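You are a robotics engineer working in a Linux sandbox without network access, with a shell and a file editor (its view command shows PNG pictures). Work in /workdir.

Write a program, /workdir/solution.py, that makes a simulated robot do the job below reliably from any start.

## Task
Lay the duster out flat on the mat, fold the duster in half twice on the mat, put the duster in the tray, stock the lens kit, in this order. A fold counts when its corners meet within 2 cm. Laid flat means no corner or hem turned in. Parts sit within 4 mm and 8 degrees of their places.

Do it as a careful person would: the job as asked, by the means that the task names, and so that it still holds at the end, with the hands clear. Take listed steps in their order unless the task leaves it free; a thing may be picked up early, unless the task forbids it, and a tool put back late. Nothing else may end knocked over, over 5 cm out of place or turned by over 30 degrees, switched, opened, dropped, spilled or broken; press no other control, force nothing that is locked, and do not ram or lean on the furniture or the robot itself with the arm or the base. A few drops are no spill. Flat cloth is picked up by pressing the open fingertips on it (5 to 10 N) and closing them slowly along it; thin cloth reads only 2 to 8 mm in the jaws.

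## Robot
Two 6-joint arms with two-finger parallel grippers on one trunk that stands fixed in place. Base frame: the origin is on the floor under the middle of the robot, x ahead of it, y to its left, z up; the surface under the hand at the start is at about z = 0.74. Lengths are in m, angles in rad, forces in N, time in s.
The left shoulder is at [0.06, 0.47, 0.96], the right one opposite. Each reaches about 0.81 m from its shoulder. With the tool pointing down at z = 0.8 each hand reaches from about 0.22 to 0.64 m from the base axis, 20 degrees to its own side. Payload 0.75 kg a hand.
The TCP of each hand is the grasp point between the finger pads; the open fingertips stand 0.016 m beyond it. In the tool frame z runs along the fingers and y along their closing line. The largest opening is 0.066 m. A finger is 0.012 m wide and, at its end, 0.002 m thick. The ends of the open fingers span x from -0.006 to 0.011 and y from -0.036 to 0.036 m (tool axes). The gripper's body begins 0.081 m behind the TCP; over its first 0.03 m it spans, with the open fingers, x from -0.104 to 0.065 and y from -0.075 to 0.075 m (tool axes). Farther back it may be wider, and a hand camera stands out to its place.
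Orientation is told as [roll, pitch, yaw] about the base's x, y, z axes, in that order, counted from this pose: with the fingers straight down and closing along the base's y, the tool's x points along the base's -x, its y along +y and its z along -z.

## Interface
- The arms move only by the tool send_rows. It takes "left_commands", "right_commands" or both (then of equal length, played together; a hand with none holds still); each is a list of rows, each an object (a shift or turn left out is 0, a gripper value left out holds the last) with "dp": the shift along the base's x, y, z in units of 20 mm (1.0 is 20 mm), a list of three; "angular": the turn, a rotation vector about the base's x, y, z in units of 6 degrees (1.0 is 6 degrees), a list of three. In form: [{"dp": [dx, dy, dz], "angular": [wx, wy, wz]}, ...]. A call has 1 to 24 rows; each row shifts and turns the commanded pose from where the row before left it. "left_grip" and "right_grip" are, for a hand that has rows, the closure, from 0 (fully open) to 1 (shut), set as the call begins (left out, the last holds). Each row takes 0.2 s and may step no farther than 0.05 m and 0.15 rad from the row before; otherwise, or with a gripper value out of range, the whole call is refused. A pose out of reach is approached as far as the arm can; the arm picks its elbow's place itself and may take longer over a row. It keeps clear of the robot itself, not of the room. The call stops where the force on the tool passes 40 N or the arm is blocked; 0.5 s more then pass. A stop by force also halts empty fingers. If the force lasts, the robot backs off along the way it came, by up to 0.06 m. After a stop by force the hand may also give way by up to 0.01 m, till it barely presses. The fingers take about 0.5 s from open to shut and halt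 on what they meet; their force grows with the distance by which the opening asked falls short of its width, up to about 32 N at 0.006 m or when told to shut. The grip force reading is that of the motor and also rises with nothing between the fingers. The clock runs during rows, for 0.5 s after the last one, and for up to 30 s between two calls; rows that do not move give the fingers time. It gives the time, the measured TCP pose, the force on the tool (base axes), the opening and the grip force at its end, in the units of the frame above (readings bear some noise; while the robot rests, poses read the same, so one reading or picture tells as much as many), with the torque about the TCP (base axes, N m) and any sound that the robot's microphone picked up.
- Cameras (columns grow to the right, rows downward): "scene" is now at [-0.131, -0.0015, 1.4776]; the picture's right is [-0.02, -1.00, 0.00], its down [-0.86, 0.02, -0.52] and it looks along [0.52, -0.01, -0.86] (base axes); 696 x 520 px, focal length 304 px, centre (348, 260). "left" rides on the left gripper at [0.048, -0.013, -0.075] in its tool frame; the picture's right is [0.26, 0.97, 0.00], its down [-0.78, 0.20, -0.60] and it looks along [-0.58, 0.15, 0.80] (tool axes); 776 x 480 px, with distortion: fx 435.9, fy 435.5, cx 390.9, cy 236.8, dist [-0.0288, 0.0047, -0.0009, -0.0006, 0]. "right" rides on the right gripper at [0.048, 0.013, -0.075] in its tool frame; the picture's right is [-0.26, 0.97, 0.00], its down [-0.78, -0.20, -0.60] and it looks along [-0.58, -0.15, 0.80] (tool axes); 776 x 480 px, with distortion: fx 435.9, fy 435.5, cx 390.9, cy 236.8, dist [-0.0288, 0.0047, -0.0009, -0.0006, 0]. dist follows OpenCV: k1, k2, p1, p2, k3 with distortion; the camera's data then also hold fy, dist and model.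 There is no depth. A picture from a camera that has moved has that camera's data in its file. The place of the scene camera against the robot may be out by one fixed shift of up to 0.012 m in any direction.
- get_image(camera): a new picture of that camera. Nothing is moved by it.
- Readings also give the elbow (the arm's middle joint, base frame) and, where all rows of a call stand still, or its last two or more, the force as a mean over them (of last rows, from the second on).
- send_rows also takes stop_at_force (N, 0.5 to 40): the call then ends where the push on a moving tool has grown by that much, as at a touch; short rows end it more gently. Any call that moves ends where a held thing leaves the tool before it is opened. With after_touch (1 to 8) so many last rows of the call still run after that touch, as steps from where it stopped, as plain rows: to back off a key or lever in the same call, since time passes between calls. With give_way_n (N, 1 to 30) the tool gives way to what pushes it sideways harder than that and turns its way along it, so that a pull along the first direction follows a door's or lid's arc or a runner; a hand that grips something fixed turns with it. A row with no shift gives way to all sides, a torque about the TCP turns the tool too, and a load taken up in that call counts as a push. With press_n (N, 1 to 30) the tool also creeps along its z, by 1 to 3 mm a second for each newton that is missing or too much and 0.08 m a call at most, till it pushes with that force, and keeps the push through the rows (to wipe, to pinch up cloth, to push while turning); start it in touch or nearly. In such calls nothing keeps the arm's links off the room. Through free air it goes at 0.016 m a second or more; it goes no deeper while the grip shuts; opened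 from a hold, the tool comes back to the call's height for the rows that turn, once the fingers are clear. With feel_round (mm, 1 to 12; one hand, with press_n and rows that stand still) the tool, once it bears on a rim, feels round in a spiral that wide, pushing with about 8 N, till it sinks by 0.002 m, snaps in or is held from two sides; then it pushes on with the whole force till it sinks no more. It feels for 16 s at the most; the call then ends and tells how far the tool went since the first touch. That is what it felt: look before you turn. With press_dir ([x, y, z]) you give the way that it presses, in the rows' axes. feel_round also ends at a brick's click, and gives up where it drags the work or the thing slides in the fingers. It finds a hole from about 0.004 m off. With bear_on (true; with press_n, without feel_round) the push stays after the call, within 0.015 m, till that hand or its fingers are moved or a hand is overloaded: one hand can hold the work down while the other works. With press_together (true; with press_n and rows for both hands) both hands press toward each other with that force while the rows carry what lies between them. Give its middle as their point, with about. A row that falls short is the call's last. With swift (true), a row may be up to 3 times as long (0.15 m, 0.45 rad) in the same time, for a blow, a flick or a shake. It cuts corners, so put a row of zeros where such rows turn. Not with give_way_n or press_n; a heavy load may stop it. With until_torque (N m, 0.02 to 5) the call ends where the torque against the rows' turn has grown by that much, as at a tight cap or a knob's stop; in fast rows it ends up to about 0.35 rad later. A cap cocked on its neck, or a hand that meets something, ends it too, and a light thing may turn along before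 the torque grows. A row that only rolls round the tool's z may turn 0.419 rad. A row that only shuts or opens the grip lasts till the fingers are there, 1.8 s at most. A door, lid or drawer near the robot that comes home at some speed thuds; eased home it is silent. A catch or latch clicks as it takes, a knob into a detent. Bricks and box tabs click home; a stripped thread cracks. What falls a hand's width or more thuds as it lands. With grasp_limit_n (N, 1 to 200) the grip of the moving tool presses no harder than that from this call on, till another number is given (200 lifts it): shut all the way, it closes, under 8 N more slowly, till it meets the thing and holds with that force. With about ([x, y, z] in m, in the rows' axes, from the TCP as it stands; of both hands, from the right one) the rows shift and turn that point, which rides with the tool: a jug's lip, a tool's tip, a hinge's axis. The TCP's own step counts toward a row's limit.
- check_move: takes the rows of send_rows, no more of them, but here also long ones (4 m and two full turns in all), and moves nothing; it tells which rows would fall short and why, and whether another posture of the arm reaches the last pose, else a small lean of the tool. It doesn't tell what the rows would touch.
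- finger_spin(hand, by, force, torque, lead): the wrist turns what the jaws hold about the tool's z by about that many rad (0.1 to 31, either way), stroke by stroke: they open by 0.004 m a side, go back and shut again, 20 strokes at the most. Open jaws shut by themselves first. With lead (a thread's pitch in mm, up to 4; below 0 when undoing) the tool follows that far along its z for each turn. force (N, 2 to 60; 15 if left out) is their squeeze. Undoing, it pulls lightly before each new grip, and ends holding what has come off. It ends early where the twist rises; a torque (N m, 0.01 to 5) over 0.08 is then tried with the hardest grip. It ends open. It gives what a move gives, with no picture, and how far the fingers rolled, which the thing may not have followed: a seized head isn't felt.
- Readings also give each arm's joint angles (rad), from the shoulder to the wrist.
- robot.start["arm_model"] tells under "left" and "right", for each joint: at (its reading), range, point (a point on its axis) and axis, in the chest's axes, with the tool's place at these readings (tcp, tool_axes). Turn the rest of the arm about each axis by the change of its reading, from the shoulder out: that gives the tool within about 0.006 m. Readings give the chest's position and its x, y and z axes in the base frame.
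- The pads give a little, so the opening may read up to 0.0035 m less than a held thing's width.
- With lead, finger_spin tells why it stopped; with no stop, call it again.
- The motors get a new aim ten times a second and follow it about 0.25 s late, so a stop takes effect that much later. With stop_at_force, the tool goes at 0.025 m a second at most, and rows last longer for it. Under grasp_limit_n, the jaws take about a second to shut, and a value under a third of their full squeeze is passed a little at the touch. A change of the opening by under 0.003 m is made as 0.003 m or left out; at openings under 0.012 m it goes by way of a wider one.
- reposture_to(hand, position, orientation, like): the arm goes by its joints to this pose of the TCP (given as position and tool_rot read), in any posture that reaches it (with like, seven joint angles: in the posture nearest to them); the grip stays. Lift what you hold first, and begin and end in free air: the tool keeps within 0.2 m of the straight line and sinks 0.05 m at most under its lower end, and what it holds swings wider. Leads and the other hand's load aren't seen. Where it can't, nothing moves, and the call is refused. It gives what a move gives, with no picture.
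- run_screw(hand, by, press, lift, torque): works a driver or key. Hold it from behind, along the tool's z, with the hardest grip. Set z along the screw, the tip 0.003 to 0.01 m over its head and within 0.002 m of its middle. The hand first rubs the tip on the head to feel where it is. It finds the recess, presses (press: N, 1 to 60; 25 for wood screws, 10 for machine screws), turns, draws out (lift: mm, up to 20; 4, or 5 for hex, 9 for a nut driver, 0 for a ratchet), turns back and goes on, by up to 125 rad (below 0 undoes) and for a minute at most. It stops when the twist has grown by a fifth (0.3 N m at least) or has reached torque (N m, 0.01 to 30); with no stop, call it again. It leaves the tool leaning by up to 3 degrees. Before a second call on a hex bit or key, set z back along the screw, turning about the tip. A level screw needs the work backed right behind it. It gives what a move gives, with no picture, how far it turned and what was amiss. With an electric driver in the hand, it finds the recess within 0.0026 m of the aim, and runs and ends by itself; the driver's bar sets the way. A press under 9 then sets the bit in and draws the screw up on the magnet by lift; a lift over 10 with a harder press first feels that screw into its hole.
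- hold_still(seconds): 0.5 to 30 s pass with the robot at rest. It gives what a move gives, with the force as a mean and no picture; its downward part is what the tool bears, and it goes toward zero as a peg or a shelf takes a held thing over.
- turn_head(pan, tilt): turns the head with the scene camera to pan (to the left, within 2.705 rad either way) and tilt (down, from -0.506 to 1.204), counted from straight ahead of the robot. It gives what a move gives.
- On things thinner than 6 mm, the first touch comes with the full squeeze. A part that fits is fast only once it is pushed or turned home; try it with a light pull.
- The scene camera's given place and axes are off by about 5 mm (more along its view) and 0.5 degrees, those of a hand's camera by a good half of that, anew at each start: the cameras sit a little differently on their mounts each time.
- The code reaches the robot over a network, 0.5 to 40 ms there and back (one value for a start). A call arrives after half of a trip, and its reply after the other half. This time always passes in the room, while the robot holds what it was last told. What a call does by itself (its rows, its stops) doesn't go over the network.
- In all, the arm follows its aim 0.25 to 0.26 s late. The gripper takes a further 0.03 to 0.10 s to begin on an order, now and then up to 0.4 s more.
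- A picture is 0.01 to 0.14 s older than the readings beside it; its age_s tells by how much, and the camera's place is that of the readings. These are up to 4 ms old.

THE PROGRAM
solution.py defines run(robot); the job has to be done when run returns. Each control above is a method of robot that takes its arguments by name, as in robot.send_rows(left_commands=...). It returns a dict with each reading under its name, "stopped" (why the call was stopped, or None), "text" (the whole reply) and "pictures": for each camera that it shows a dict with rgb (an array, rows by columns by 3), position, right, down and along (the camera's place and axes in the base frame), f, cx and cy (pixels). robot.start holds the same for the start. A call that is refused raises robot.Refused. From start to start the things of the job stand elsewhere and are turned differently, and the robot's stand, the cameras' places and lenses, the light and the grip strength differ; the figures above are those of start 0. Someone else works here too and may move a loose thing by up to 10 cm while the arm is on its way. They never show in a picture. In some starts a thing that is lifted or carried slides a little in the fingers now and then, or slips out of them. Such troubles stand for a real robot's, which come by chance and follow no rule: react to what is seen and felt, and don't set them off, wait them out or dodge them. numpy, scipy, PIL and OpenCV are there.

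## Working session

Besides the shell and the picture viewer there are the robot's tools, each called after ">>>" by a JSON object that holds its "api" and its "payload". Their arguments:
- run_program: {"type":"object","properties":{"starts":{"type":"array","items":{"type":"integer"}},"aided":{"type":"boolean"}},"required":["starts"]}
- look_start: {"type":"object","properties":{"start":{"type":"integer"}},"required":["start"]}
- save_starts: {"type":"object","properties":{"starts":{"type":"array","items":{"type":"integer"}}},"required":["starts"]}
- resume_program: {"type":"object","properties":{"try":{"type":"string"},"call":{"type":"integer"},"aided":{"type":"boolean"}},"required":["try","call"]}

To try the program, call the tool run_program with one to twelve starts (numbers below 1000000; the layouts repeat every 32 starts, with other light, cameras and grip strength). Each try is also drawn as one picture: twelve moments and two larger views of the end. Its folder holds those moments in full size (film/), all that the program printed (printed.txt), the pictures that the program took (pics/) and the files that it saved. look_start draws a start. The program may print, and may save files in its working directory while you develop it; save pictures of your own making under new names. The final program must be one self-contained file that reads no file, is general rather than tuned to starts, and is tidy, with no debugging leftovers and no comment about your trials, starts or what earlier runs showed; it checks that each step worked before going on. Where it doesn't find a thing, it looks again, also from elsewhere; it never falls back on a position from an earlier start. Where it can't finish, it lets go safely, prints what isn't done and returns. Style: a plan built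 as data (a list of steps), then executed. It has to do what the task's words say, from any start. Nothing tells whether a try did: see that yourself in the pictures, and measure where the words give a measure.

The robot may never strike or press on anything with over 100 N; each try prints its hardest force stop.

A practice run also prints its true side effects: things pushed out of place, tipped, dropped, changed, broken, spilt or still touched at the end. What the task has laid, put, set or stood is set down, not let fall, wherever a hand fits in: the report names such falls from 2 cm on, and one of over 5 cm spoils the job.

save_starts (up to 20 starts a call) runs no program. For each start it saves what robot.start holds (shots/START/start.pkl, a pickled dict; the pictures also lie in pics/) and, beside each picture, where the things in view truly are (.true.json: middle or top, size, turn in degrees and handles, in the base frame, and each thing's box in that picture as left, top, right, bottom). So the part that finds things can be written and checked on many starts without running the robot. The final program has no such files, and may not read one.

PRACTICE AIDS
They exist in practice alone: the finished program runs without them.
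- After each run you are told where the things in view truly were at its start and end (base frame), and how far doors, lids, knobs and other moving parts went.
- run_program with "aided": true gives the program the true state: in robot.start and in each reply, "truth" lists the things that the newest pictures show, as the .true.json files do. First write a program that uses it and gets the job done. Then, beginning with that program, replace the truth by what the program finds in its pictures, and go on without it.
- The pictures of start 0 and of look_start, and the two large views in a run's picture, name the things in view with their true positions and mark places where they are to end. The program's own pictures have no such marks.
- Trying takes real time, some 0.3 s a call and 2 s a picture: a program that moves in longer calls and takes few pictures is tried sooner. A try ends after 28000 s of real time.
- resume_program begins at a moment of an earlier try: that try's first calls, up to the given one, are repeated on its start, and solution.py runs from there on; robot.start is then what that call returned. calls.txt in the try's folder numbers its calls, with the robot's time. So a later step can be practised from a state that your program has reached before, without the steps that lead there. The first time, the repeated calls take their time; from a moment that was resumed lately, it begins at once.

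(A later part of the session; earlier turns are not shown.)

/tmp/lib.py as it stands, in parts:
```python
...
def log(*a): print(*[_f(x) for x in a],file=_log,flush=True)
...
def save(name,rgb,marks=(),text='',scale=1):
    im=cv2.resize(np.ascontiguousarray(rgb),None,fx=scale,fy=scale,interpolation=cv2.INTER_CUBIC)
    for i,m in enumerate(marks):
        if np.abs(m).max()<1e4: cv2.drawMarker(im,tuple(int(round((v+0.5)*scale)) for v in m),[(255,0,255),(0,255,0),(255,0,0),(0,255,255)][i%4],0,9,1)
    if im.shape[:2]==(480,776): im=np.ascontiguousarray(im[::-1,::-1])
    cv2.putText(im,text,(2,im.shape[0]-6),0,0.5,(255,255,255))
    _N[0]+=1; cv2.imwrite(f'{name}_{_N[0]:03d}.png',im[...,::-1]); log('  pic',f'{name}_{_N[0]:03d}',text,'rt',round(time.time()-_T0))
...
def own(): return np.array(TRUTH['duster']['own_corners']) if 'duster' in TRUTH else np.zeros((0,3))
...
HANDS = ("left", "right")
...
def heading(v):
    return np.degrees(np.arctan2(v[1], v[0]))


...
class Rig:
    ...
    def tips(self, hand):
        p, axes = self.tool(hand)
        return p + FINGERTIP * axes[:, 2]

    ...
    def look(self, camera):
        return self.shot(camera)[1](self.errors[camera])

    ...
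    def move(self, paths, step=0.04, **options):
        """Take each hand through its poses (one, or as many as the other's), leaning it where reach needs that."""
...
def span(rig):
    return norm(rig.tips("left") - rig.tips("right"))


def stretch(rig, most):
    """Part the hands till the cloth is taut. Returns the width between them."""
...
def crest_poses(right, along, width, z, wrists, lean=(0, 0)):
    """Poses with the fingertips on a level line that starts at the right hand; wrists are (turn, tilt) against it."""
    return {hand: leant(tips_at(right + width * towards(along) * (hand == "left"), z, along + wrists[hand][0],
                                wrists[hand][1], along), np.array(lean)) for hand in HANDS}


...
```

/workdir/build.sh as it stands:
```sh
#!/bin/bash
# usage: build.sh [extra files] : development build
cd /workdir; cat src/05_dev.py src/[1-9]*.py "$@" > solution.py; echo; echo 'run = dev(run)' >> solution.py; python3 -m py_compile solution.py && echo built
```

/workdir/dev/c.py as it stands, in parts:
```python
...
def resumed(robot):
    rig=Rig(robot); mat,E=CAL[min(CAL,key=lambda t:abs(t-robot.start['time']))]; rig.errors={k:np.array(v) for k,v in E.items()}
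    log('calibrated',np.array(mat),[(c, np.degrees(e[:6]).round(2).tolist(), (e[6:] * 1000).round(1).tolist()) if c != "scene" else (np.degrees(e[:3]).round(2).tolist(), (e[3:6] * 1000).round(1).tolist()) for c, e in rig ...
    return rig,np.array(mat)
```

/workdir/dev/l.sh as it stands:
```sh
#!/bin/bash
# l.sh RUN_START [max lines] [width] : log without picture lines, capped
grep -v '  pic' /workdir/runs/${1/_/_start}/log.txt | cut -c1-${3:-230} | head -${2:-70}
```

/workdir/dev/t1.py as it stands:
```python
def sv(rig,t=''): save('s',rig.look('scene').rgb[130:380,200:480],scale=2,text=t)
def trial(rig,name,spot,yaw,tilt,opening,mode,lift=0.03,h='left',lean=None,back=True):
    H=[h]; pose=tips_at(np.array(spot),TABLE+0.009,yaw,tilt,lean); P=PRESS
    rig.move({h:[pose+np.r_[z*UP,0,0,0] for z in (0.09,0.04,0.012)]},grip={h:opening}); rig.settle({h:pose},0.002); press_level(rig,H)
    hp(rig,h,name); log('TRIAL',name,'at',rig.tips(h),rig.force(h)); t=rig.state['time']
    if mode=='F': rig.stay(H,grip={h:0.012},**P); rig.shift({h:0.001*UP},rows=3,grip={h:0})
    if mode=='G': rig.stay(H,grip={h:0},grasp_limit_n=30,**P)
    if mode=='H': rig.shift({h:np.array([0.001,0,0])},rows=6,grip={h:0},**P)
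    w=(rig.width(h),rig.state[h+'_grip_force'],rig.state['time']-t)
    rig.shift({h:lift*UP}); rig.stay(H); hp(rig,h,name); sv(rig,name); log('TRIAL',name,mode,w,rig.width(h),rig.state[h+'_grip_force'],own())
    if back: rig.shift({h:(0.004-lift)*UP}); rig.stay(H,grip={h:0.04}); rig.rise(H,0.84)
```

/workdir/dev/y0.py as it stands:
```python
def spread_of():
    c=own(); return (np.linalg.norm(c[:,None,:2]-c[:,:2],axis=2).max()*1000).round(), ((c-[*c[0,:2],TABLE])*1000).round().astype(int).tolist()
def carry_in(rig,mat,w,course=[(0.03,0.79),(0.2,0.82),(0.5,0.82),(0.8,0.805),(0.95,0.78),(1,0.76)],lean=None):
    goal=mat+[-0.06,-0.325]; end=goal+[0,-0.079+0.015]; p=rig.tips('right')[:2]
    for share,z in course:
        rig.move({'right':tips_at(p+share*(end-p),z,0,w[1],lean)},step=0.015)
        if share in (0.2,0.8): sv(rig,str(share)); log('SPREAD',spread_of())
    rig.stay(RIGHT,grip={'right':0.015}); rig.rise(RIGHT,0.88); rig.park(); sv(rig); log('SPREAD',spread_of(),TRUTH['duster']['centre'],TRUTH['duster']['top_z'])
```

```bash
cd /workdir && dev/l.sh 045_1 60 260; tail -5 runs/045_start1/calls.txt | cut -c1-200; cat dev/m.py; python3 dev/m.py 045_1 3 520 svh
```

```text
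calibrated [0.461, 0.189] [[[0.05, -0.12, 0.11], [-8.3, 0.6, 5.0]], ['left', [1.33, -0.38, 0.01, -2.41, 1.55, -2.09], [6.1, -0.4, -6.5]], ['right', [0.02, -0.58, 0.73, 0.16, -0.22, -0.05], [4.1, 0.7, -1.0]]] rms
  > 1 277.7 l [0.524, 0.146, 0.927] [-91, -1, -35] F[-4.2, 2.7, 0.3] w0.0019/32.6 r [0.528, 0.008, 0.926] [90, 9, 45] F[-1.4, -1.3, 0.8] w0.0015/33.2  
SPREAD hung [25.0, [[0, 0, 21], [1, 5, 46], [18, -14, 24], [23, -3, 24]]] 0.1175 0.1292
  > 2 282.5 l [0.336, 0.151, 0.775] [-89, 6, -33] F[2.6, -1.9, -1.3] w0.0019/32.7 r [0.335, 0.004, 0.765] [89, 8, 36] F[1.9, 2.3, -2.9] w0.0015/33.2  
SPREAD down [37.0, [[0, 0, 0], [-30, -3, 5], [6, -11, 2], [2, -3, 4]]] 0.1289
  > 4 283.6 l [0.326, 0.127, 0.772] [-90, 6, -32] F[-1.2, 2.1, 2.0] w0.0019/33.0 r [0.327, 0.008, 0.766] [90, 8, 35] F[-0.5, 0.1, -0.3] w0.0015/33.4  
  > 5 284.3 l [0.329, 0.122, 0.768] [-90, 6, -33] F[-0.5, 1.1, 2.2] w0.0019/33.1 r [0.329, 0.014, 0.77] [90, 8, 36] F[0.0, -0.4, 0.0] w0.0015/32.8  
  > 6 285.2 l [0.329, 0.122, 0.768] [-91, 6, -33] F[-0.6, 1.0, 1.4] w0.0019/32.9 r [0.33, 0.015, 0.771] [90, 8, 37] F[0.5, 0.5, -0.3] w0.0015/32.5  
  > 7 286.3 l [0.329, 0.122, 0.768] [-90, 6, -33] F[-0.1, 1.1, 0.2] w0.0019/32.7 r [0.329, 0.014, 0.77] [90, 8, 36] F[0.0, -0.7, -1.0] w0.0015/32.9  
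  > 8 287.0 l [0.328, 0.122, 0.768] [-90, 5, -33] F[-1.0, 1.1, 0.1] w0.0019/33.0 r [0.329, 0.014, 0.77] [90, 8, 36] F[0.5, 0.0, 0.1] w0.0015/33.0  
SPREAD gathered [37.0, [[0, 0, 0], [-31, -5, 3], [6, -10, 2], [2, -4, 3]]] 0.0896
  > 11 287.9 l [0.328, 0.122, 0.768] [-90, 5, -33] F[-0.6, 0.1, -0.5] w0.0198/0.1 r [0.327, 0.014, 0.77] [91, 8, 36] F[-0.4, 0.1, 0.8] w0.0198/0.0  
  > 12 289.1 l [0.312, 0.122, 0.773] [-90, 5, -32] F[2.0, -1.8, -1.7] w0.0198/0.0 r [0.309, 0.012, 0.772] [90, 8, 36] F[1.4, 1.8, -1.2] w0.0198/0.0  
  > 13 290.2 l [0.307, 0.127, 0.854] [-90, 4, -31] F[-0.2, 1.1, -1.4] w0.0198/0.2 r [0.308, 0.011, 0.858] [90, 8, 35] F[0.2, 0.1, -1.0] w0.0198/0.0  
  > 14 294.1 l [0.249, 0.443, 1.057] [-11, 10, 1] F[0.3, -0.3, -2.4] w0.0198/0.1 r [0.251, -0.32, 1.067] [31, 11, 5] F[0.7, 1.5, 0.8] w0.0198/0.0  
TOP twice A=0.0212 [[[0.457, 0.16, 0.741], [0.426, 0.155, 0.743], [0.464, 0.15, 0.743], [0.459, 0.156, 0.744]], 0.23, 0.781]
SHEET twice [[0.46, 0.165], [0.475, -0.005], [0.322, 0.008], [0.311, 0.129]] [0.17, 0.154, 0.121, 0.153] [0.01, 0.005, 0.001, 0.01] 0.0267 [[0, 6], [2, 155], [1, 180], [1, 118]]
SPREAD [38.0, [[0, 0, 0], [-31, -5, 2], [7, -10, 2], [2, -4, 3]]] 0.781
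  > 17 297.3 r [0.266, 0.062, 0.824] [-1, 15, -1] F[0.3, 1.0, 1.0] w0.0657/0.1  
203 294.1 s send_rows
204 294.1 s get_image
205 294.1 s get_image
206 297.3 s send_rows
207 297.3 s get_image
import sys,glob,os,re
from PIL import Image, ImageDraw
# m.py run cols width prefixes [first last] : montage in shooting order; cols=0 gives one row per start
run,cols,w,pre=sys.argv[1],int(sys.argv[2]),int(sys.argv[3]),sys.argv[4].split(',')
lo,hi=(int(sys.argv[5]),int(sys.argv[6])) if len(sys.argv)>5 else (0,999)
ds=[d for r in run.split(',') for d in sorted(glob.glob('/workdir/runs/'+(r+'_*' if '_' not in r else r.replace('_','_start'))),key=lambda d:int(d.split('start')[1]))]
num=lambda f:int(f[-7:-4])
rows=[sorted([f for p in pre for f in glob.glob(f'{d}/{p}_[0-9][0-9][0-9].png') if lo<=num(f)<=hi],key=num) for d in ds]
if cols: rows=[r[i:i+cols] for r in rows for i in range(0,len(r),cols)]
rows=[r for r in rows if r]
def load(f):
    im=Image.open(f).convert('RGB'); im=im.resize((w,int(im.size[1]*w/im.size[0])),Image.LANCZOS)
    ImageDraw.Draw(im).text((3,2),f.split('start')[1].replace('/',' ')[:-4],fill=(255,0,255)); return im
ims=[[load(f) for f in r] for r in rows]; hs=[max(i.size[1] for i in r) for r in ims]
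W=Image.new('RGB',(w*max(map(len,rows)),sum(hs)))
for y,r in enumerate(ims):
    for x,im in enumerate(r): W.paste(im,(x*w,sum(hs[:y])))
W.save('/workdir/pics/a.png'); print(W.size)Traceback (most recent call last):
  File "/workdir/dev/m.py", line 15, in <module>
    W=Image.new('RGB',(w*max(map(len,rows)),sum(hs)))
                         ~~~^^^^^^^^^^^^^^^
ValueError: max() iterable argument is empty
```

View /workdir/pics/a.png

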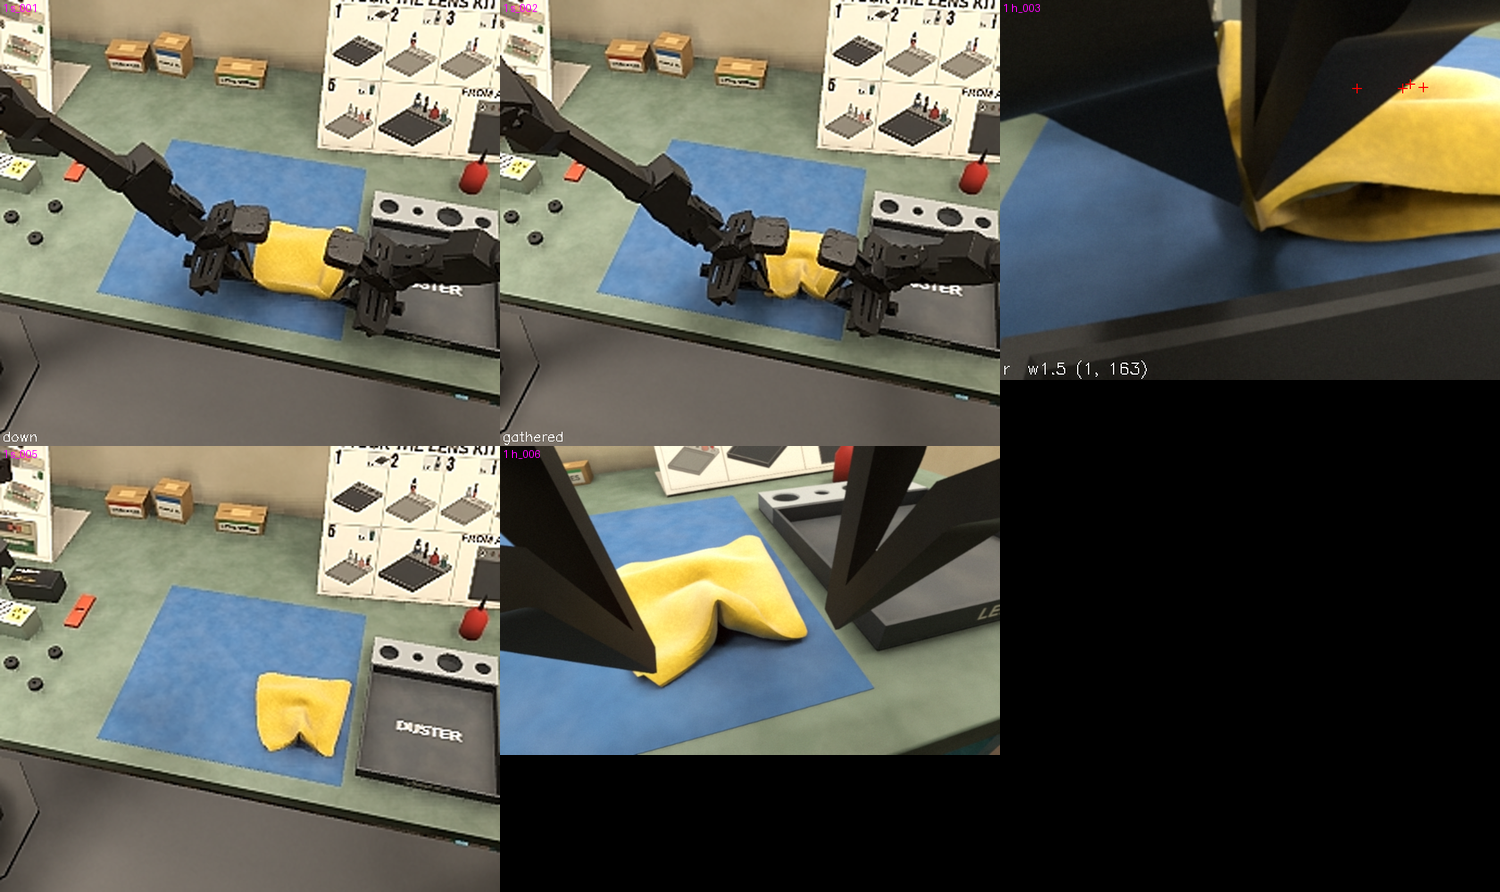

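```bash
cd /workdir && cat > dev/y3.py <<'EOF'
def run(robot):
    rig,mat=resumed(robot); print(robot.start['truth'][0] if 0 else TRUTH.get('duster'))
    W={"left": (-180, -36), "right": (0, 36)}
    right, line = rig.tips("right")[:2], (rig.tips("left") - rig.tips("right"))[:2]
    width, begun = norm(line) + 0.002, heading(line)
    sv(rig,'closed'); log('C',own())
    for z in (0.77,0.80,0.84,0.88,0.92):
        rig.move(crest_poses(right, begun, width, z, W),step=0.015); sv(rig,str(z)); log('C',z,own(),span(rig))
    for h in HANDS: save('h',rig.look(h).rgb)
    s=stretch(rig,0.14); sv(rig,'stretched'); log('C',own(),span(rig))
EOF
./build.sh dev/c.py dev/t1.py dev/y0.py dev/y3.py
```

```text
built
```

>>> {"api": "resume_program", "payload": {"try": "034_start1", "call": 189, "aided": true}}

```text
start 1: the program ran to its end; ended at 284 s after 16 calls; force stops 0; side effects: lens cloth is still touched; picture: runs/046_start1/film.png
truly, at the start (base frame, m): duster middle [0.448, 0.166, 0.763], its own corners [[0.369, 0.222, 0.741], [0.459, 0.182, 0.742], [0.532, 0.06, 0.741], [0.54, 0.192, 0.742]], 20% lying open; mat top [0.463, 0.189, 0.741], turned -90.0 degrees; tray top [0.403, -0.136, 0.744], turned -90.0 degrees; lens spray bottle middle [0.439, -0.324, 0.788], turned 95.0 degrees; lens brush middle [0.584, -0.278, 0.79], turned -62.0 degrees; air blower middle [0.647, -0.208, 0.79], turned 89.0 degrees; swab tube middle [0.651, -0.292, 0.78], turned 47.0 degrees; tray middle [0.435, -0.136, 0.752], turned -90.0 degrees
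truly, at the end (base frame, m): duster middle [0.442, 0.089, 0.857], its own corners [[0.438, 0.164, 0.778], [0.435, 0.169, 0.802], [0.465, 0.149, 0.783], [0.466, 0.158, 0.782]], 8% lying open; mat top [0.463, 0.189, 0.741], turned -90.0 degrees; tray top [0.403, -0.138, 0.744], turned -91.0 degrees; lens spray bottle middle [0.439, -0.324, 0.788], turned 95.0 degrees; lens brush middle [0.584, -0.278, 0.79], turned -62.0 degrees; air blower middle [0.647, -0.208, 0.79], turned 89.0 degrees; swab tube middle [0.651, -0.292, 0.78], turned 47.0 degrees; tray middle [0.435, -0.138, 0.752], turned -91.0 degrees; leaflet middle [0.804, -0.106, 0.873], turned -84.0 degrees; thumb nut middle [0.423, 0.534, 0.747], turned -90.0 degrees; thumb nut middle [0.348, 0.534, 0.747], turned -90.0 degrees; clamp bar middle [0.538, 0.539, 0.744], turned 0.0 degrees
{'name': 'duster', 'centre': [0.447, 0.084, 0.745], 'corners': [[0.305, 0.16, 0.745], [0.307, 0.004, 0.744], [0.584, 0.005, 0.759], [0.59, 0.159, 0.743]], 'top_z': 0.77, 'own_corners': [[0.305, 0.16, 0.745], [0.315, 0.158, 0.745], [0.589, 0.156, 0.744], [0.59, 0.159, 0.743]], 'lies_open': 0.44}
```

```bash
cd /workdir && dev/l.sh 046_1 60 260; python3 dev/m.py 046_1 3 520 s,h
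```

```text
calibrated [0.461, 0.189] [[[0.05, -0.12, 0.11], [-8.3, 0.6, 5.0]], ['left', [1.33, -0.38, 0.01, -2.41, 1.55, -2.09], [6.1, -0.4, -6.5]], ['right', [0.02, -0.58, 0.73, 0.16, -0.22, -0.05], [4.1, 0.7, -1.0]]] rms
C [[0.305, 0.16, 0.745], [0.315, 0.158, 0.745], [0.589, 0.156, 0.744], [0.59, 0.159, 0.742]]
  > 2 276.0 l [0.439, 0.153, 0.774] [-90, -1, -35] F[3.2, -1.7, -1.9] w0.0019/33.0 r [0.442, 0.011, 0.764] [89, -1, 34] F[3.3, 3.5, -1.6] w0.0015/32.9  
C 0.77 [[0.307, 0.159, 0.745], [0.316, 0.156, 0.745], [0.58, 0.159, 0.743], [0.579, 0.161, 0.741]] 0.1243
  > 4 277.4 l [0.442, 0.155, 0.814] [-90, -1, -36] F[0.7, -0.1, -1.1] w0.0019/33.2 r [0.443, 0.016, 0.811] [90, -1, 36] F[0.7, -0.1, -1.9] w0.0015/32.8  
C 0.8 [[0.314, 0.16, 0.744], [0.325, 0.159, 0.745], [0.566, 0.158, 0.744], [0.566, 0.162, 0.743]] 0.1198
  > 6 278.7 l [0.445, 0.154, 0.855] [-90, 0, -36] F[-0.4, -0.2, -2.1] w0.0019/32.9 r [0.448, 0.019, 0.857] [90, 0, 36] F[0.7, -0.6, -1.5] w0.0015/32.5  
C 0.84 [[0.348, 0.163, 0.744], [0.361, 0.163, 0.745], [0.534, 0.157, 0.744], [0.534, 0.162, 0.743]] 0.1163
  > 8 279.9 l [0.447, 0.153, 0.895] [-90, 0, -36] F[-0.9, 0.4, -1.1] w0.0019/33.4 r [0.448, 0.019, 0.897] [90, 0, 36] F[0.4, 0.7, -1.3] w0.0015/33.0  
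C 0.88 [[0.387, 0.159, 0.747], [0.397, 0.165, 0.763], [0.498, 0.147, 0.744], [0.499, 0.155, 0.746]] 0.1148
  > 10 281.0 l [0.446, 0.155, 0.937] [-90, 0, -36] F[0.6, -0.8, -1.8] w0.0019/32.8 r [0.447, 0.018, 0.938] [89, 1, 36] F[1.3, 1.2, -2.4] w0.0015/33.1  
C 0.92 [[0.423, 0.154, 0.775], [0.422, 0.165, 0.799], [0.465, 0.146, 0.777], [0.467, 0.154, 0.777]] 0.1173
  > 14 282.8 l [0.447, 0.164, 0.943] [-91, 0, -36] F[-1.5, 0.0, 0.0] w0.0019/33.3 r [0.44, 0.013, 0.947] [91, 0, 37] F[-3.4, -2.5, -0.9] w0.0015/32.4 stopped in row 6 (right hand): the force on the tool changed by as much as was asked; the commanded  
stretch 0.1173 0.1319
  > 15 284.1 l [0.445, 0.162, 0.942] [-91, 0, -37] F[-3.4, 0.0, -0.9] w0.0019/32.9 r [0.436, 0.011, 0.937] [91, 0, 36] F[-0.9, -0.7, -1.0] w0.0015/33.2 stopped in row 4 (right hand): the force on the tool changed by as much as was asked; the commanded  
stretch 0.1319 0.1326
C [[0.438, 0.164, 0.778], [0.435, 0.169, 0.802], [0.465, 0.149, 0.783], [0.466, 0.158, 0.782]] 0.1326
(1560, 1392)
```

View /workdir/pics/a.png

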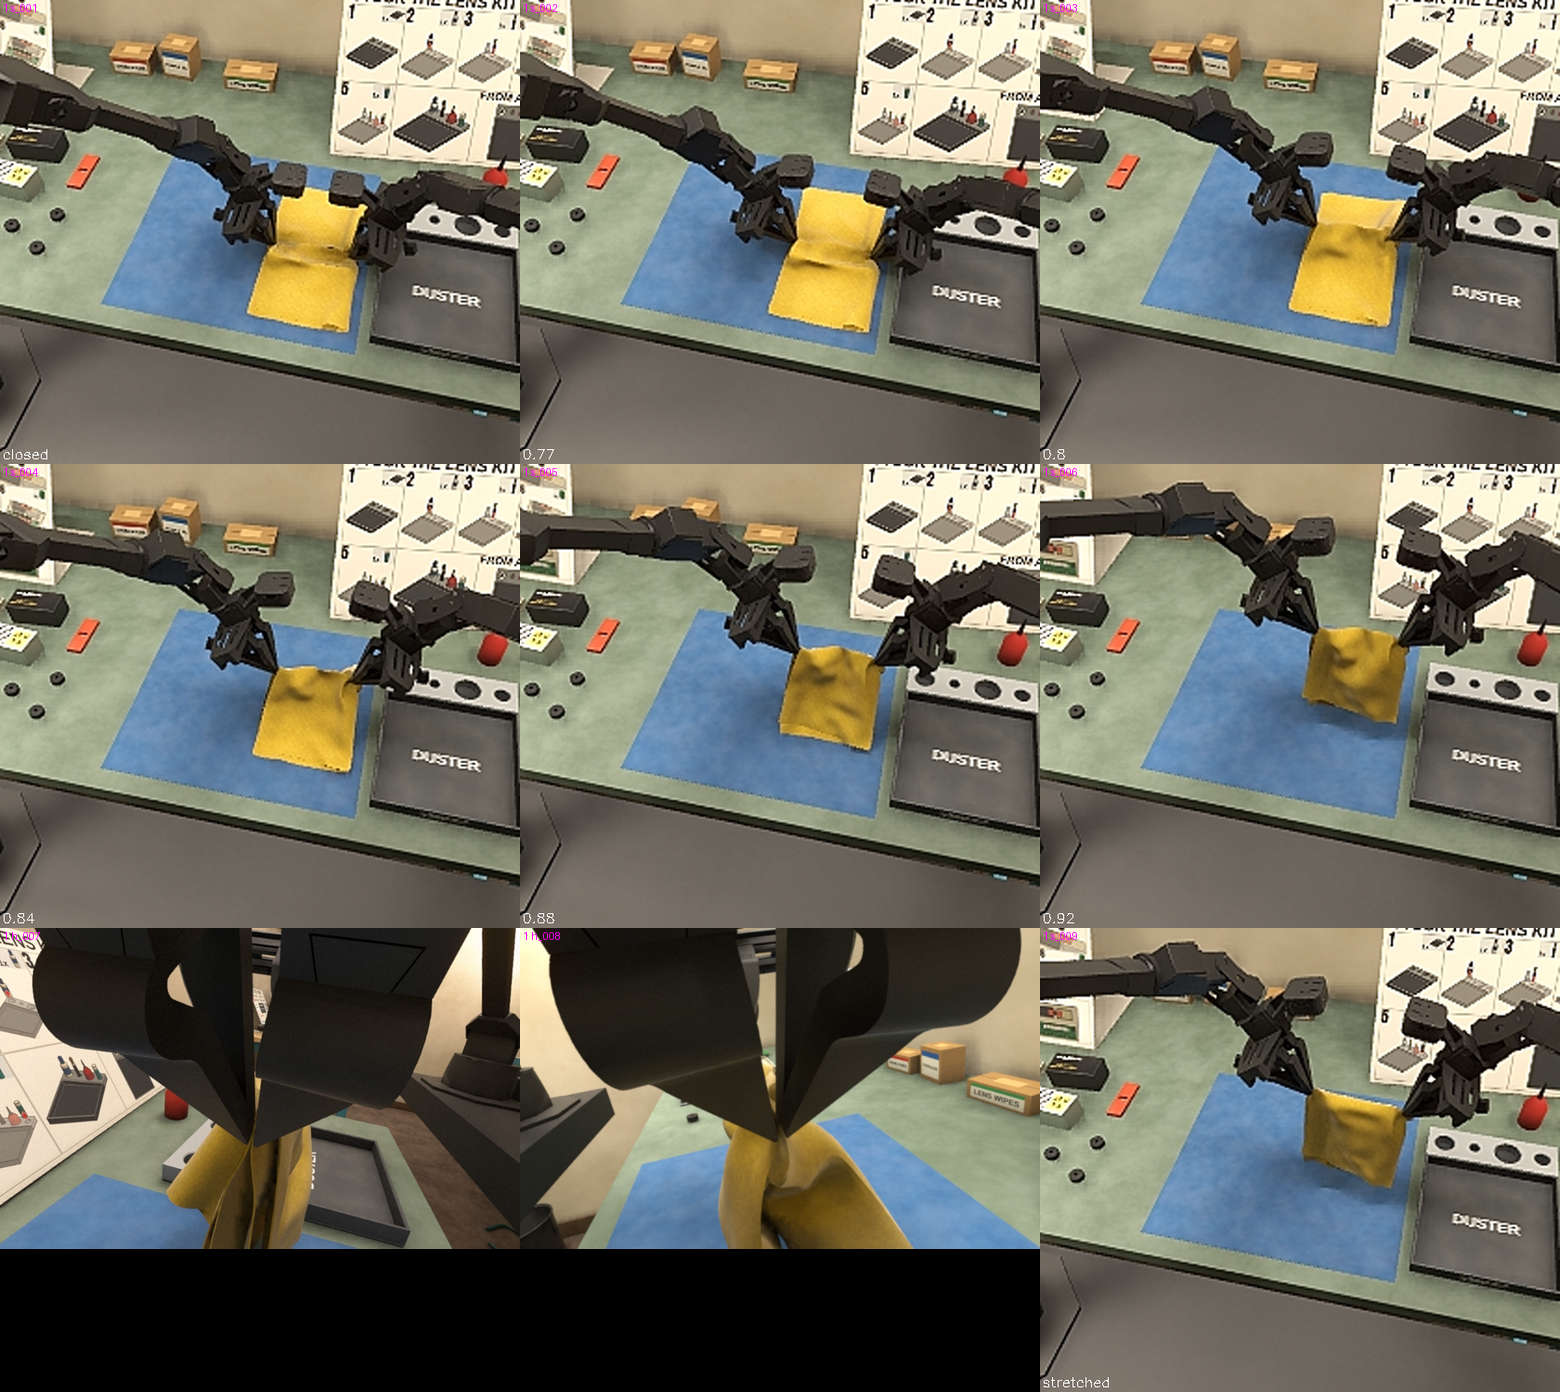

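```bash
cd /workdir && ls runs/046_start1 runs/046_start1/film; dev/l.sh 034_1 50 220 | grep -v '^  >' ; python3 dev/m.py 034_1 4 400 h
```

```text
runs/046_start1:
calls.txt
film
film.png
h_007.png
h_008.png
log.txt
pics
printed.txt
s_001.png
s_002.png
s_003.png
s_004.png
s_005.png
s_006.png
s_009.png
solution.py

runs/046_start1/film:
00_275s.png
01_275s.png
02_275s.png
03_276s.png
04_277s.png
05_279s.png
06_279s.png
07_280s.png
08_281s.png
09_284s.png
10_284s.png
11_284s.png
calibrated [0.461, 0.189] [[[0.05, -0.12, 0.11], [-8.3, 0.6, 5.0]], ['left', [1.33, -0.38, 0.01, -2.41, 1.55, -2.09], [6.1, -0.4, -6.5]], ['right', [0.02, -0.58, 0.73, 0.16, -0.22, -0.05], [4.1, 0.7, -1.0]]] rms
TOP once A=0.0504 [[[0.284, 0.158, 0.746], [0.287, 0.159, 0.747], [0.6, 0.158, 0.743], [0.599, 0.158, 0.742]], 0.5, 0.753]
SHEET once [[0.601, 0.16], [0.603, 0.004], [0.279, 0.004], [0.279, 0.16]] [0.156, 0.324, 0.157, 0.322] [0.006, 0.0, 0.007, 0.005] 0.0042 [[2, 2], [2, 154], [0, 154], [0, 5]]
TOUCH ['left', [-1.9, 2.3, -4.6], [0.5, 0.3, 0.3], [-3.6, 3.0, 8.2]]
[[0.284, 0.158, 0.747], [0.293, 0.161, 0.746], [0.599, 0.156, 0.743], [0.598, 0.158, 0.743]]
TOUCH ['left', [0.3, -0.7, -3.9], [0.4, 0.2, 0.1], [-4.7, 4.3, 8.4]] ['right', [-3.7, -2.3, -4.0], [-1.0, 0.2, 0.2], [-3.4, -4.0, 8.2]]
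HUNG [[0.529, 0.153, 0.761], [0.529, 0.155, 0.785], [0.546, 0.14, 0.764], [0.552, 0.15, 0.766]] 0.1188 0.129
DOWN [[0.477, 0.155, 0.741], [0.455, 0.151, 0.741], [0.478, 0.147, 0.747], [0.478, 0.153, 0.747]] 0.1258
TOP twice A=0.0240 [[[0.477, 0.155, 0.741], [0.455, 0.151, 0.741], [0.477, 0.147, 0.747], [0.478, 0.152, 0.747]], 0.25, 0.762]
SHEET twice [[0.477, 0.154], [0.483, -0.008], [0.333, 0.003], [0.317, 0.151]] [0.163, 0.15, 0.149, 0.16] [0.003, 0.004, 0.001, 0.008] 0.0057 [[0, 1], [2, 155], [1, 192], [1, 138]]
(1600, 608)
```

View /workdir/pics/a.png

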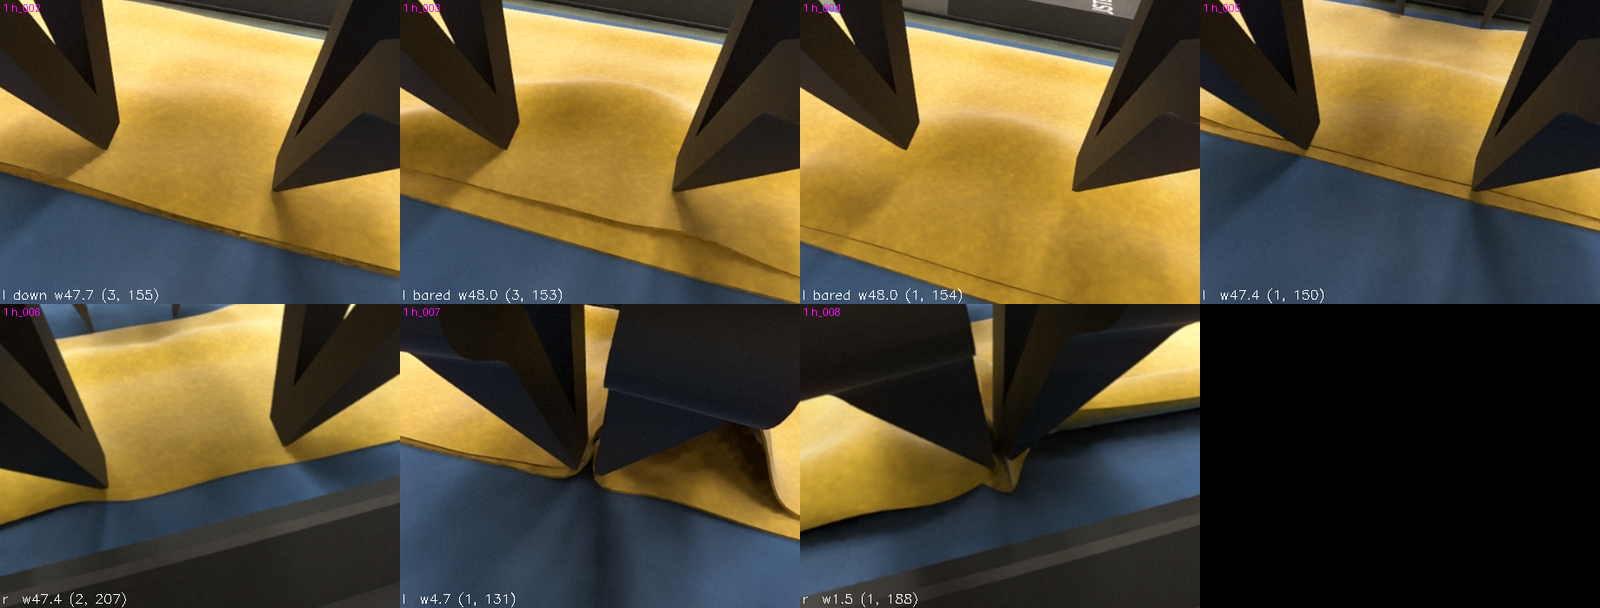

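View /workdir/runs/046_start1/film.png

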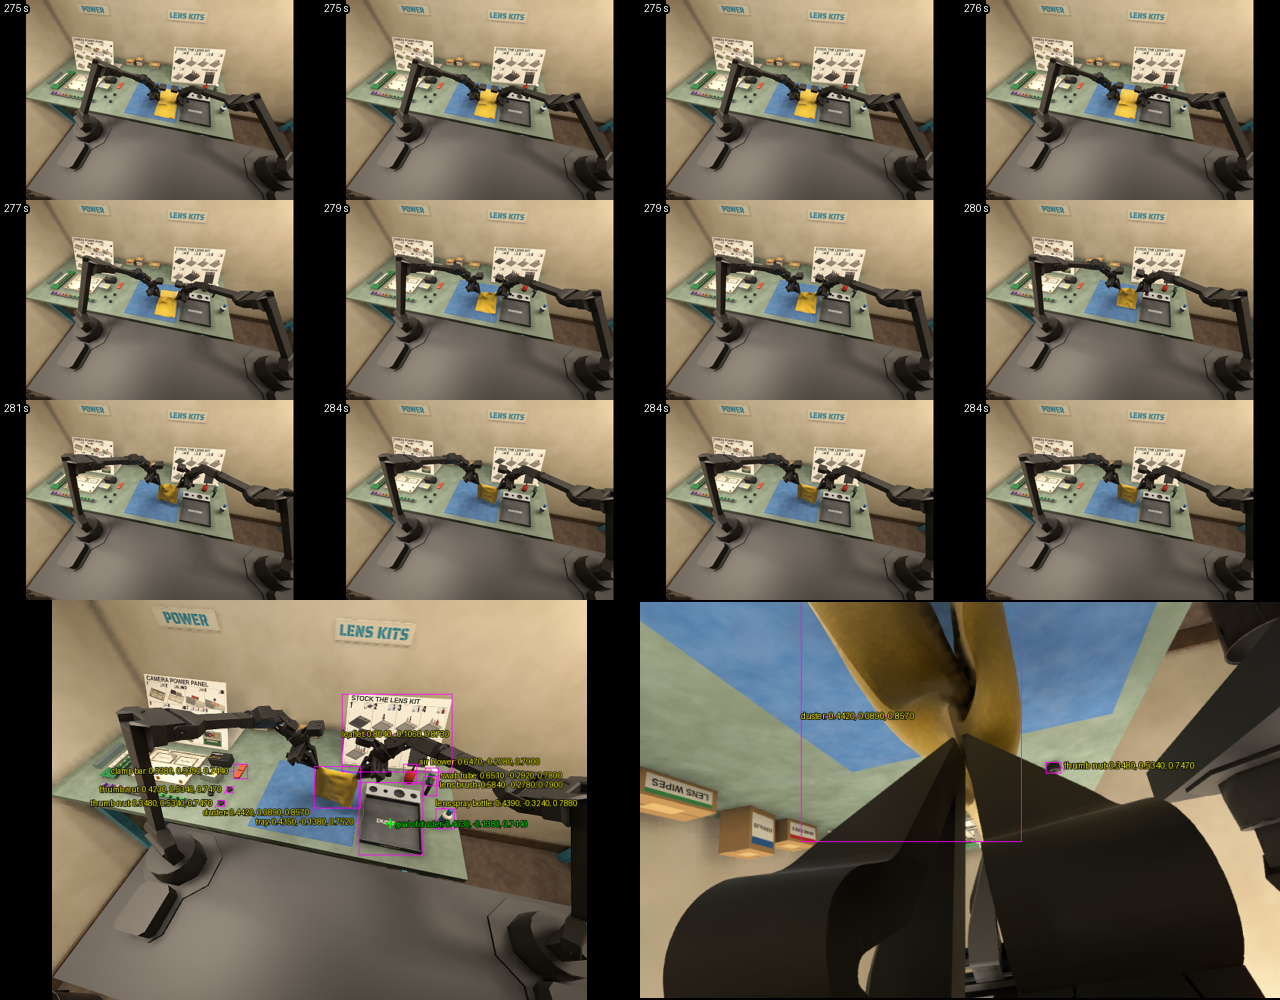

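```bash
cd /workdir && grep -h '^level' runs/02[2-9]_*/log.txt runs/03[0-4]_*/log.txt | python3 -c "
import sys,re,ast,numpy as np
L={'left':[],'right':[]};G={'left':[],'right':[]}
for l in sys.stdin:
    a,b=ast.literal_eval('('+l[6:].replace('} {','},{')+')')
    for h in a: L[h].append(a[h]); G[h].append(b[h][0]-a[h])
for h in L: print(h,len(L[h]),np.round(np.percentile(L[h],[5,25,50,75,95]),2),np.round(np.percentile(G[h],[5,25,50,75,95]),2))
"; for s in 0 1 2 4; do grep -h '^level' runs/022_start$s/log.txt | cut -c1-60 | tr '\n' ' '; echo; done; dev/l.sh 030_1 40 200; cat runs/034_start1/log.txt | grep '^  >' | sed -n 12,24p | cut -c1-200
```

```text
left 59 [-1.66 -0.1   0.14  0.49  2.36] [-0.27 -0.02  0.18  0.3   0.45]
right 59 [-1.03  0.18  1.68  3.    3.  ] [-0.25 -0.02  0.13  0.34  0.47]
level {'left': 0.2182} {'left': [0.1813, 0.7421]} level {'right': 1.0536} {'right': [1.5449, 0.7396]} level {'left': 0.4961} {'left': [0.4047, 0.743]} level {'right': 1.6461} {'right': [1.9599, 0.7428]} level {'left': 0.3261} {'left': [0.5332, 0.7451]} level {'right': 0.0651} {'right': [0.53, 0.7404]} level {'left': -0.1393} {'left': [-0.1833, 0.7432]} level {'right': 0.0988} {'right': [0.1175, 0.74]} level {'left': -0.1604} {'left': [-0.1794, 0.743]} level {'left': -0.0475} {'left': [0.1683, 0.7427]} level {'right': 0.7023} {'right': [0.7008, 0.7411]} 
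level {'left': -0.1845} {'left': [0.2668, 0.7444]} level {'right': -0.279} {'right': [0.1051, 0.7467]} level {'left': 0.3408, 'right': -0.6032} {'left': [0.464, 0. 
level {'left': -2.8597} {'left': [-2.6492, 0.7415]} level {'right': 3.0} {'right': [3.378, 0.7863]} level {'right': 1.6776} {'right': [1.597, 0.7937]} level {'right': 1.7063} {'right': [1.8423, 0.7943]} level {'right': 3.0} {'right': [3.1679, 0.834]} level {'right': 1.3685} {'right': [0.4975, 0.8235]} level {'right': 1.6989} {'right': [1.156, 0.8248]} level {'right': -2.904} {'right': [-3.1067, 0.8342]} level {'right': 0.4018} {'right': [0.6574, 0.7802]} level {'right': 1.1119} {'right': [1.0893, 0.7854]} level {'right': 3.0} {'right': [3.126, 0.7862]} level {'right': 3.0} {'right': [3.1357, 0.7879]} level {'right': 3.0} {'right': [3.3814, 0.7898]} level {'right': 3.0} {'right': [2.8451, 0.831]} level {'right': 3.0} {'right': [3.3687, 0.837]} level {'right': 3.0} {'right': [2.9762, 0.8396]} level {'right': 3.0} {'right': [3.4693, 0.7869]} level {'right': 3.0} {'right': [2.9584, 0.7889]} level {'right': 3.0} {'right': [3.373, 0.7896]} level {'right': 3.0} {'right': [3.4371, 0.7932]} level {'right': 3.0} {'right': [3.2563, 0.7976]} level {'right': 3.0} {'right': [3.27, 0.7948]} level {'right': 3.0} {'right': [2.9683, 0.792]} level {'right': 3.0} {'right': [2.9751, 0.793]} level {'right': 3.0} {'right': [2.8655, 0.7942]} level {'right': 3.0} {'right': [3.2761, 0.7876]} level {'right': 3.0} {'right': [3.0471, 0.7868]} level {'right': 3.0} {'right': [3.0532, 0.7866]} level {'right': 3.0} {'right': [3.4274, 0.7415]} level {'left': 3.0} {'left': [3.3686, 0.7366]} level {'left': 0.0771} {'left': [-1.5487, 0.7185]} level {'left': 0.1352} {'left': [-1.3152, 0.7182]} 
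level {'left': -0.7317} {'left': [-0.4088, 0.7444]} level {'right': 2.2234} {'right': [2.2967, 0.7718]} level {'right': 0.6018} {'right': [0.0253, 0.7455]} level {'right': -0.8595} {'right': [-1.0783, 0.7471]} level {'left': 0.8843} {'left': [0.9005, 0.7421]} level {'right': 0.8754} {'right': [1.2913, 0.7477]} level {'left': 0.3105} {'left': [0.4435, 0.7413]} level {'left': -0.0189, 'right': 3.0} {'left': [0.4261, 0.74 level {'right': 3.0} {'right': [2.9764, 0.8321]} level {'right': 3.0} {'right': [3.3234, 0.8318]} level {'right': -0.1413} {'right': [-0.2972, 0.7459]} level {'left': 0.6091} {'left': [0.5633, 0.7417]} level {'left': 0.3755, 'right': 0.5893} {'left': [0.7876, 0. 
calibrated [0.461, 0.189] [[[0.05, -0.12, 0.11], [-8.3, 0.6, 5.0]], ['left', [1.33, -0.38, 0.01, -2.41, 1.55, -2.09], [6.1, -0.4, -6.5]], ['right', [0.02, -0.58, 0.73, 0.16, -0.22, -0.05], [4.1, 0.7, 
  > 1 192.8 l [0.249, 0.451, 1.05] [-10, 10, 0] F[0.7, -0.5, 1.1] w0.0/23.7 r [0.25, -0.33, 1.049] [30, 9, 5] F[-0.2, -0.9, -1.0] w0.0/25.8  
TOP before A=0.1005 [[[0.591, -0.004, 0.744], [0.274, -0.003, 0.741], [0.278, 0.313, 0.741], [0.594, 0.304, 0.742]], 0.99, 0.75]
SHEET before [[0.588, 0.307], [0.579, -0.006], [0.264, -0.004], [0.271, 0.317]] [0.313, 0.316, 0.32, 0.317] [0.002, 0.001, 0.006, 0.006] 0.0107 [[3, 7], [0, 12], [1, 10], [2, 7]]
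  > 3 196.8 l [0.432, 0.308, 0.889] [89, -1, 11] F[-2.8, 2.5, 0.3] w0.0/23.8 r [0.433, 0.009, 0.894] [89, 1, 15] F[-3.2, -4.4, -0.6] w0.0/26.1  
  > 4 198.7 l [0.44, 0.298, 0.784] [90, 1, 10] F[0.0, 0.1, 1.3] w0.048/0.0 r [0.434, 0.012, 0.781] [89, 1, 13] F[0.4, 0.9, 1.1] w0.048/0.0  
  > 5 199.5 l [0.435, 0.3, 0.767] [90, 0, 10] F[-0.1, -1.5, 1.6] w0.048/0.1 r [0.431, 0.01, 0.763] [90, 0, 12] F[-3.4, -4.8, 1.2] w0.048/0.0  
  > 6 200.2 l [0.435, 0.3, 0.766] [89, 0, 10] F[0.4, -0.2, 0.6] w0.048/0.1 r [0.433, 0.012, 0.767] [89, 0, 12] F[-2.1, -3.4, 0.7] w0.048/0.0  
  > 7 202.6 l [0.436, 0.302, 0.762] [89, 4, 10] F[-0.8, -1.9, 6.3] w0.048/0.2 r [0.433, 0.013, 0.763] [90, 4, 12] F[-1.1, -2.7, 9.0] w0.0484/1.2  
  > 8 203.9 l [0.434, 0.302, 0.763] [88, -3, 10] F[-4.0, 1.9, 9.5] w0.0477/0.1 r [0.43, 0.018, 0.763] [89, -3, 12] F[-5.7, -6.4, 6.4] w0.0477/0.1  
  > 9 205.0 l [0.434, 0.301, 0.761] [89, 0, 10] F[-2.6, -0.3, 10.4] w0.0468/0.1 r [0.43, 0.018, 0.761] [90, 0, 12] F[-1.2, 0.3, 9.8] w0.0474/0.1  
  > 10 206.1 l [0.434, 0.301, 0.761] [89, 0, 10] F[-1.0, -0.4, 8.2] w0.0471/0.0 r [0.43, 0.018, 0.762] [90, 0, 13] F[0.9, 0.5, 8.8] w0.0484/0.5  
level {'left': -0.3344, 'right': -0.248} {'left': [0.0457, 0.7455], 'right': [-0.1118, 0.7459]}
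  > 13 211.7 l [0.435, 0.301, 0.761] [89, 1, 10] F[-3.0, 0.6, 9.8] w0.0019/33.0 r [0.429, 0.02, 0.762] [90, 1, 13] F[-0.3, 1.2, 6.4] w0.0022/6.2  
  > 14 212.8 l [0.429, 0.303, 0.802] [89, -1, 10] F[-0.9, -1.0, -1.7] w0.0019/33.2 r [0.425, 0.014, 0.791] [90, -1, 11] F[0.4, 1.9, -1.6] w0.0022/5.4  
PINCH left 0.048 [89.3573, 10] 0.0019 [2, 136]
PINCH right 0.048 [89.3573, 12] 0.0022 [1, 139]
  > 17 218.3 l [0.596, 0.226, 0.939] [1, 11, -3] F[-6.1, 2.8, -1.4] w0.0019/32.7 r [0.309, 0.214, 0.949] [-2, 29, 46] F[0.8, -0.5, -0.1] w0.0022/6.2  
HUNG [[0.287, 0.227, 0.799], [0.286, 0.247, 0.803], [0.597, 0.217, 0.777], [0.596, 0.216, 0.776]] 0.2835 0.291
  > 19 223.9 l [0.582, 0.061, 0.789] [-1, 30, 2] F[-3.3, 1.6, 0.8] w0.0019/32.9 r [0.298, 0.053, 0.782] [0, 10, 17] F[3.6, 4.5, -1.1] w0.0022/5.9  
  > 20 225.2 l [0.582, 0.023, 0.769] [-1, 41, -6] F[-2.1, -0.8, 3.6] w0.0019/32.9 r [0.3, 0.013, 0.765] [-1, 10, 19] F[3.9, 3.2, -2.0] w0.0022/6.2  
  > 21 227.2 l [0.581, 0.024, 0.766] [0, 41, -6] F[-3.2, 2.7, 4.6] w0.0019/33.2 r [0.301, 0.014, 0.767] [0, 10, 19] F[2.4, -0.6, -0.9] w0.0022/6.4  
  > 22 229.2 l [0.582, 0.024, 0.768] [0, 40, -6] F[-2.7, 1.1, 2.6] w0.0019/33.3 r [0.302, 0.021, 0.772] [0, 10, 21] F[2.2, 1.7, -1.2] w0.0022/6.3  
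  > 23 231.2 l [0.583, 0.024, 0.769] [0, 40, -6] F[-5.6, 1.8, 1.9] w0.0019/33.3 r [0.301, 0.017, 0.771] [0, 10, 20] F[4.1, -0.2, -1.0] w0.0022/6.5  
  > 24 233.1 l [0.583, 0.023, 0.768] [0, 41, -6] F[-1.8, -2.5, 1.1] w0.0019/32.4 r [0.3, 0.02, 0.772] [0, 10, 20] F[4.2, 2.1, -2.0] w0.0022/6.4  
DOWN [[0.284, 0.158, 0.746], [0.287, 0.159, 0.747], [0.6, 0.158, 0.743], [0.599, 0.158, 0.742]] 0.2906
  > 26 234.6 l [0.591, 0.032, 0.766] [1, 41, -5] F[3.0, -3.2, 0.0] w0.0198/0.0 r [0.304, 0.018, 0.772] [0, 10, 20] F[0.2, 1.1, 1.5] w0.0201/0.0  
  > 27 235.7 l [0.592, 0.018, 0.777] [1, 41, -5] F[-2.4, 3.5, 1.2] w0.0198/0.0 r [0.291, 0.006, 0.782] [1, 10, 20] F[0.5, 3.3, -1.0] w0.0201/0.0  
  > 28 236.8 l [0.592, 0.015, 0.838] [0, 39, -5] F[0.1, 0.0, -1.7] w0.0198/0.1 r [0.289, 0.005, 0.856] [1, 9, 20] F[0.5, 0.8, -1.4] w0.0201/0.2  
  > 29 241.1 l [0.254, 0.442, 1.084] [-9, 12, -2] F[0.6, -0.4, 0.8] w0.0198/0.2 r [0.255, -0.323, 1.069] [30, 8, 7] F[0.6, 1.0, 1.1] w0.0201/0.0  
TOP once A=0.0504 [[[0.284, 0.158, 0.746], [0.287, 0.159, 0.747], [0.6, 0.158, 0.743], [0.599, 0.158, 0.742]], 0.5, 0.753]
SHEET once [[0.601, 0.16], [0.603, 0.004], [0.279, 0.004], [0.279, 0.16]] [0.156, 0.325, 0.157, 0.322] [0.006, 0.0, 0.007, 0.005] 0.0043 [[2, 2], [2, 154], [0, 154], [0, 5]]
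  > 16 262.7 l [0.445, 0.161, 0.774] [-89, 0, -25] F[0.8, -0.1, 1.0] w0.048/0.0 r [0.436, 0.014, 0.772] [90, 0, 25] F[0.0, 0.6, 1.5] w0.0484/0.0  
  > 17 264.6 l [0.44, 0.16, 0.771] [-90, 0, -25] F[-2.1, 0.7, 1.1] w0.048/0.1 r [0.44, 0.005, 0.772] [90, 0, 25] F[-2.1, -1.7, 1.0] w0.0484/0.1  
  > 18 267.1 l [0.442, 0.158, 0.762] [-90, 0, -25] F[-4.3, 3.9, 7.4] w0.0477/0.0 r [0.444, 0.01, 0.762] [90, 0, 25] F[-3.3, -3.9, 3.3] w0.048/0.1  
  > 19 269.0 l [0.442, 0.158, 0.762] [-90, 0, -25] F[-4.7, 4.3, 8.4] w0.0474/0.1 r [0.446, 0.011, 0.762] [90, 0, 26] F[-3.4, -4.0, 8.2] w0.0474/0.1  
  > 22 274.5 l [0.445, 0.156, 0.763] [-90, 0, -26] F[-2.8, 2.7, 8.1] w0.0047/3.4 r [0.445, 0.015, 0.763] [90, 1, 26] F[-1.8, -0.7, 8.6] w0.0015/33.2  
  > 25 277.9 l [0.525, 0.143, 0.927] [-91, -1, -24] F[-4.4, 1.8, 0.3] w0.0015/33.3 r [0.525, 0.009, 0.921] [90, 13, 38] F[-3.8, -4.1, 0.0] w0.0015/33.0  
  > 27 282.9 l [0.336, 0.143, 0.782] [-90, 13, -16] F[0.8, -0.9, 0.9] w0.0015/33.4 r [0.331, 0.008, 0.768] [90, 20, 24] F[1.9, 2.9, -2.7] w0.0015/33.1  
  > 28 283.8 l [0.329, 0.146, 0.775] [-89, 13, -15] F[1.0, 2.6, 2.2] w0.0015/33.1 r [0.327, 0.009, 0.767] [90, 20, 24] F[-0.3, -3.4, -2.2] w0.0015/32.8  
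  > 29 285.0 l [0.33, 0.147, 0.772] [-90, 12, -16] F[-0.1, 7.7, 6.0] w0.0015/33.5 r [0.329, 0.009, 0.769] [90, 20, 24] F[-1.7, -10.7, -3.3] w0.0015/32.6  
  > 30 286.1 l [0.332, 0.148, 0.772] [-89, 13, -15] F[1.0, 11.0, 7.5] w0.0015/33.2 r [0.33, 0.011, 0.77] [89, 20, 24] F[-0.1, -12.1, -5.3] w0.0015/33.6  
  > 31 287.2 l [0.332, 0.148, 0.772] [-89, 13, -15] F[0.2, 15.7, 7.9] w0.0015/32.6 r [0.33, 0.011, 0.77] [89, 20, 25] F[0.0, -19.2, -5.7] w0.0015/32.5  
  > 33 288.2 l [0.331, 0.148, 0.771] [-89, 12, -15] F[0.2, 17.4, 8.0] w0.0198/0.0 r [0.331, 0.011, 0.77] [89, 20, 25] F[-1.5, -19.7, -5.4] w0.0198/0.1  
  > 34 289.3 l [0.316, 0.152, 0.774] [-89, 12, -14] F[2.4, 14.2, 2.7] w0.0198/0.1 r [0.316, 0.013, 0.772] [89, 20, 24] F[2.3, -12.1, -6.3] w0.0198/0.0  
```

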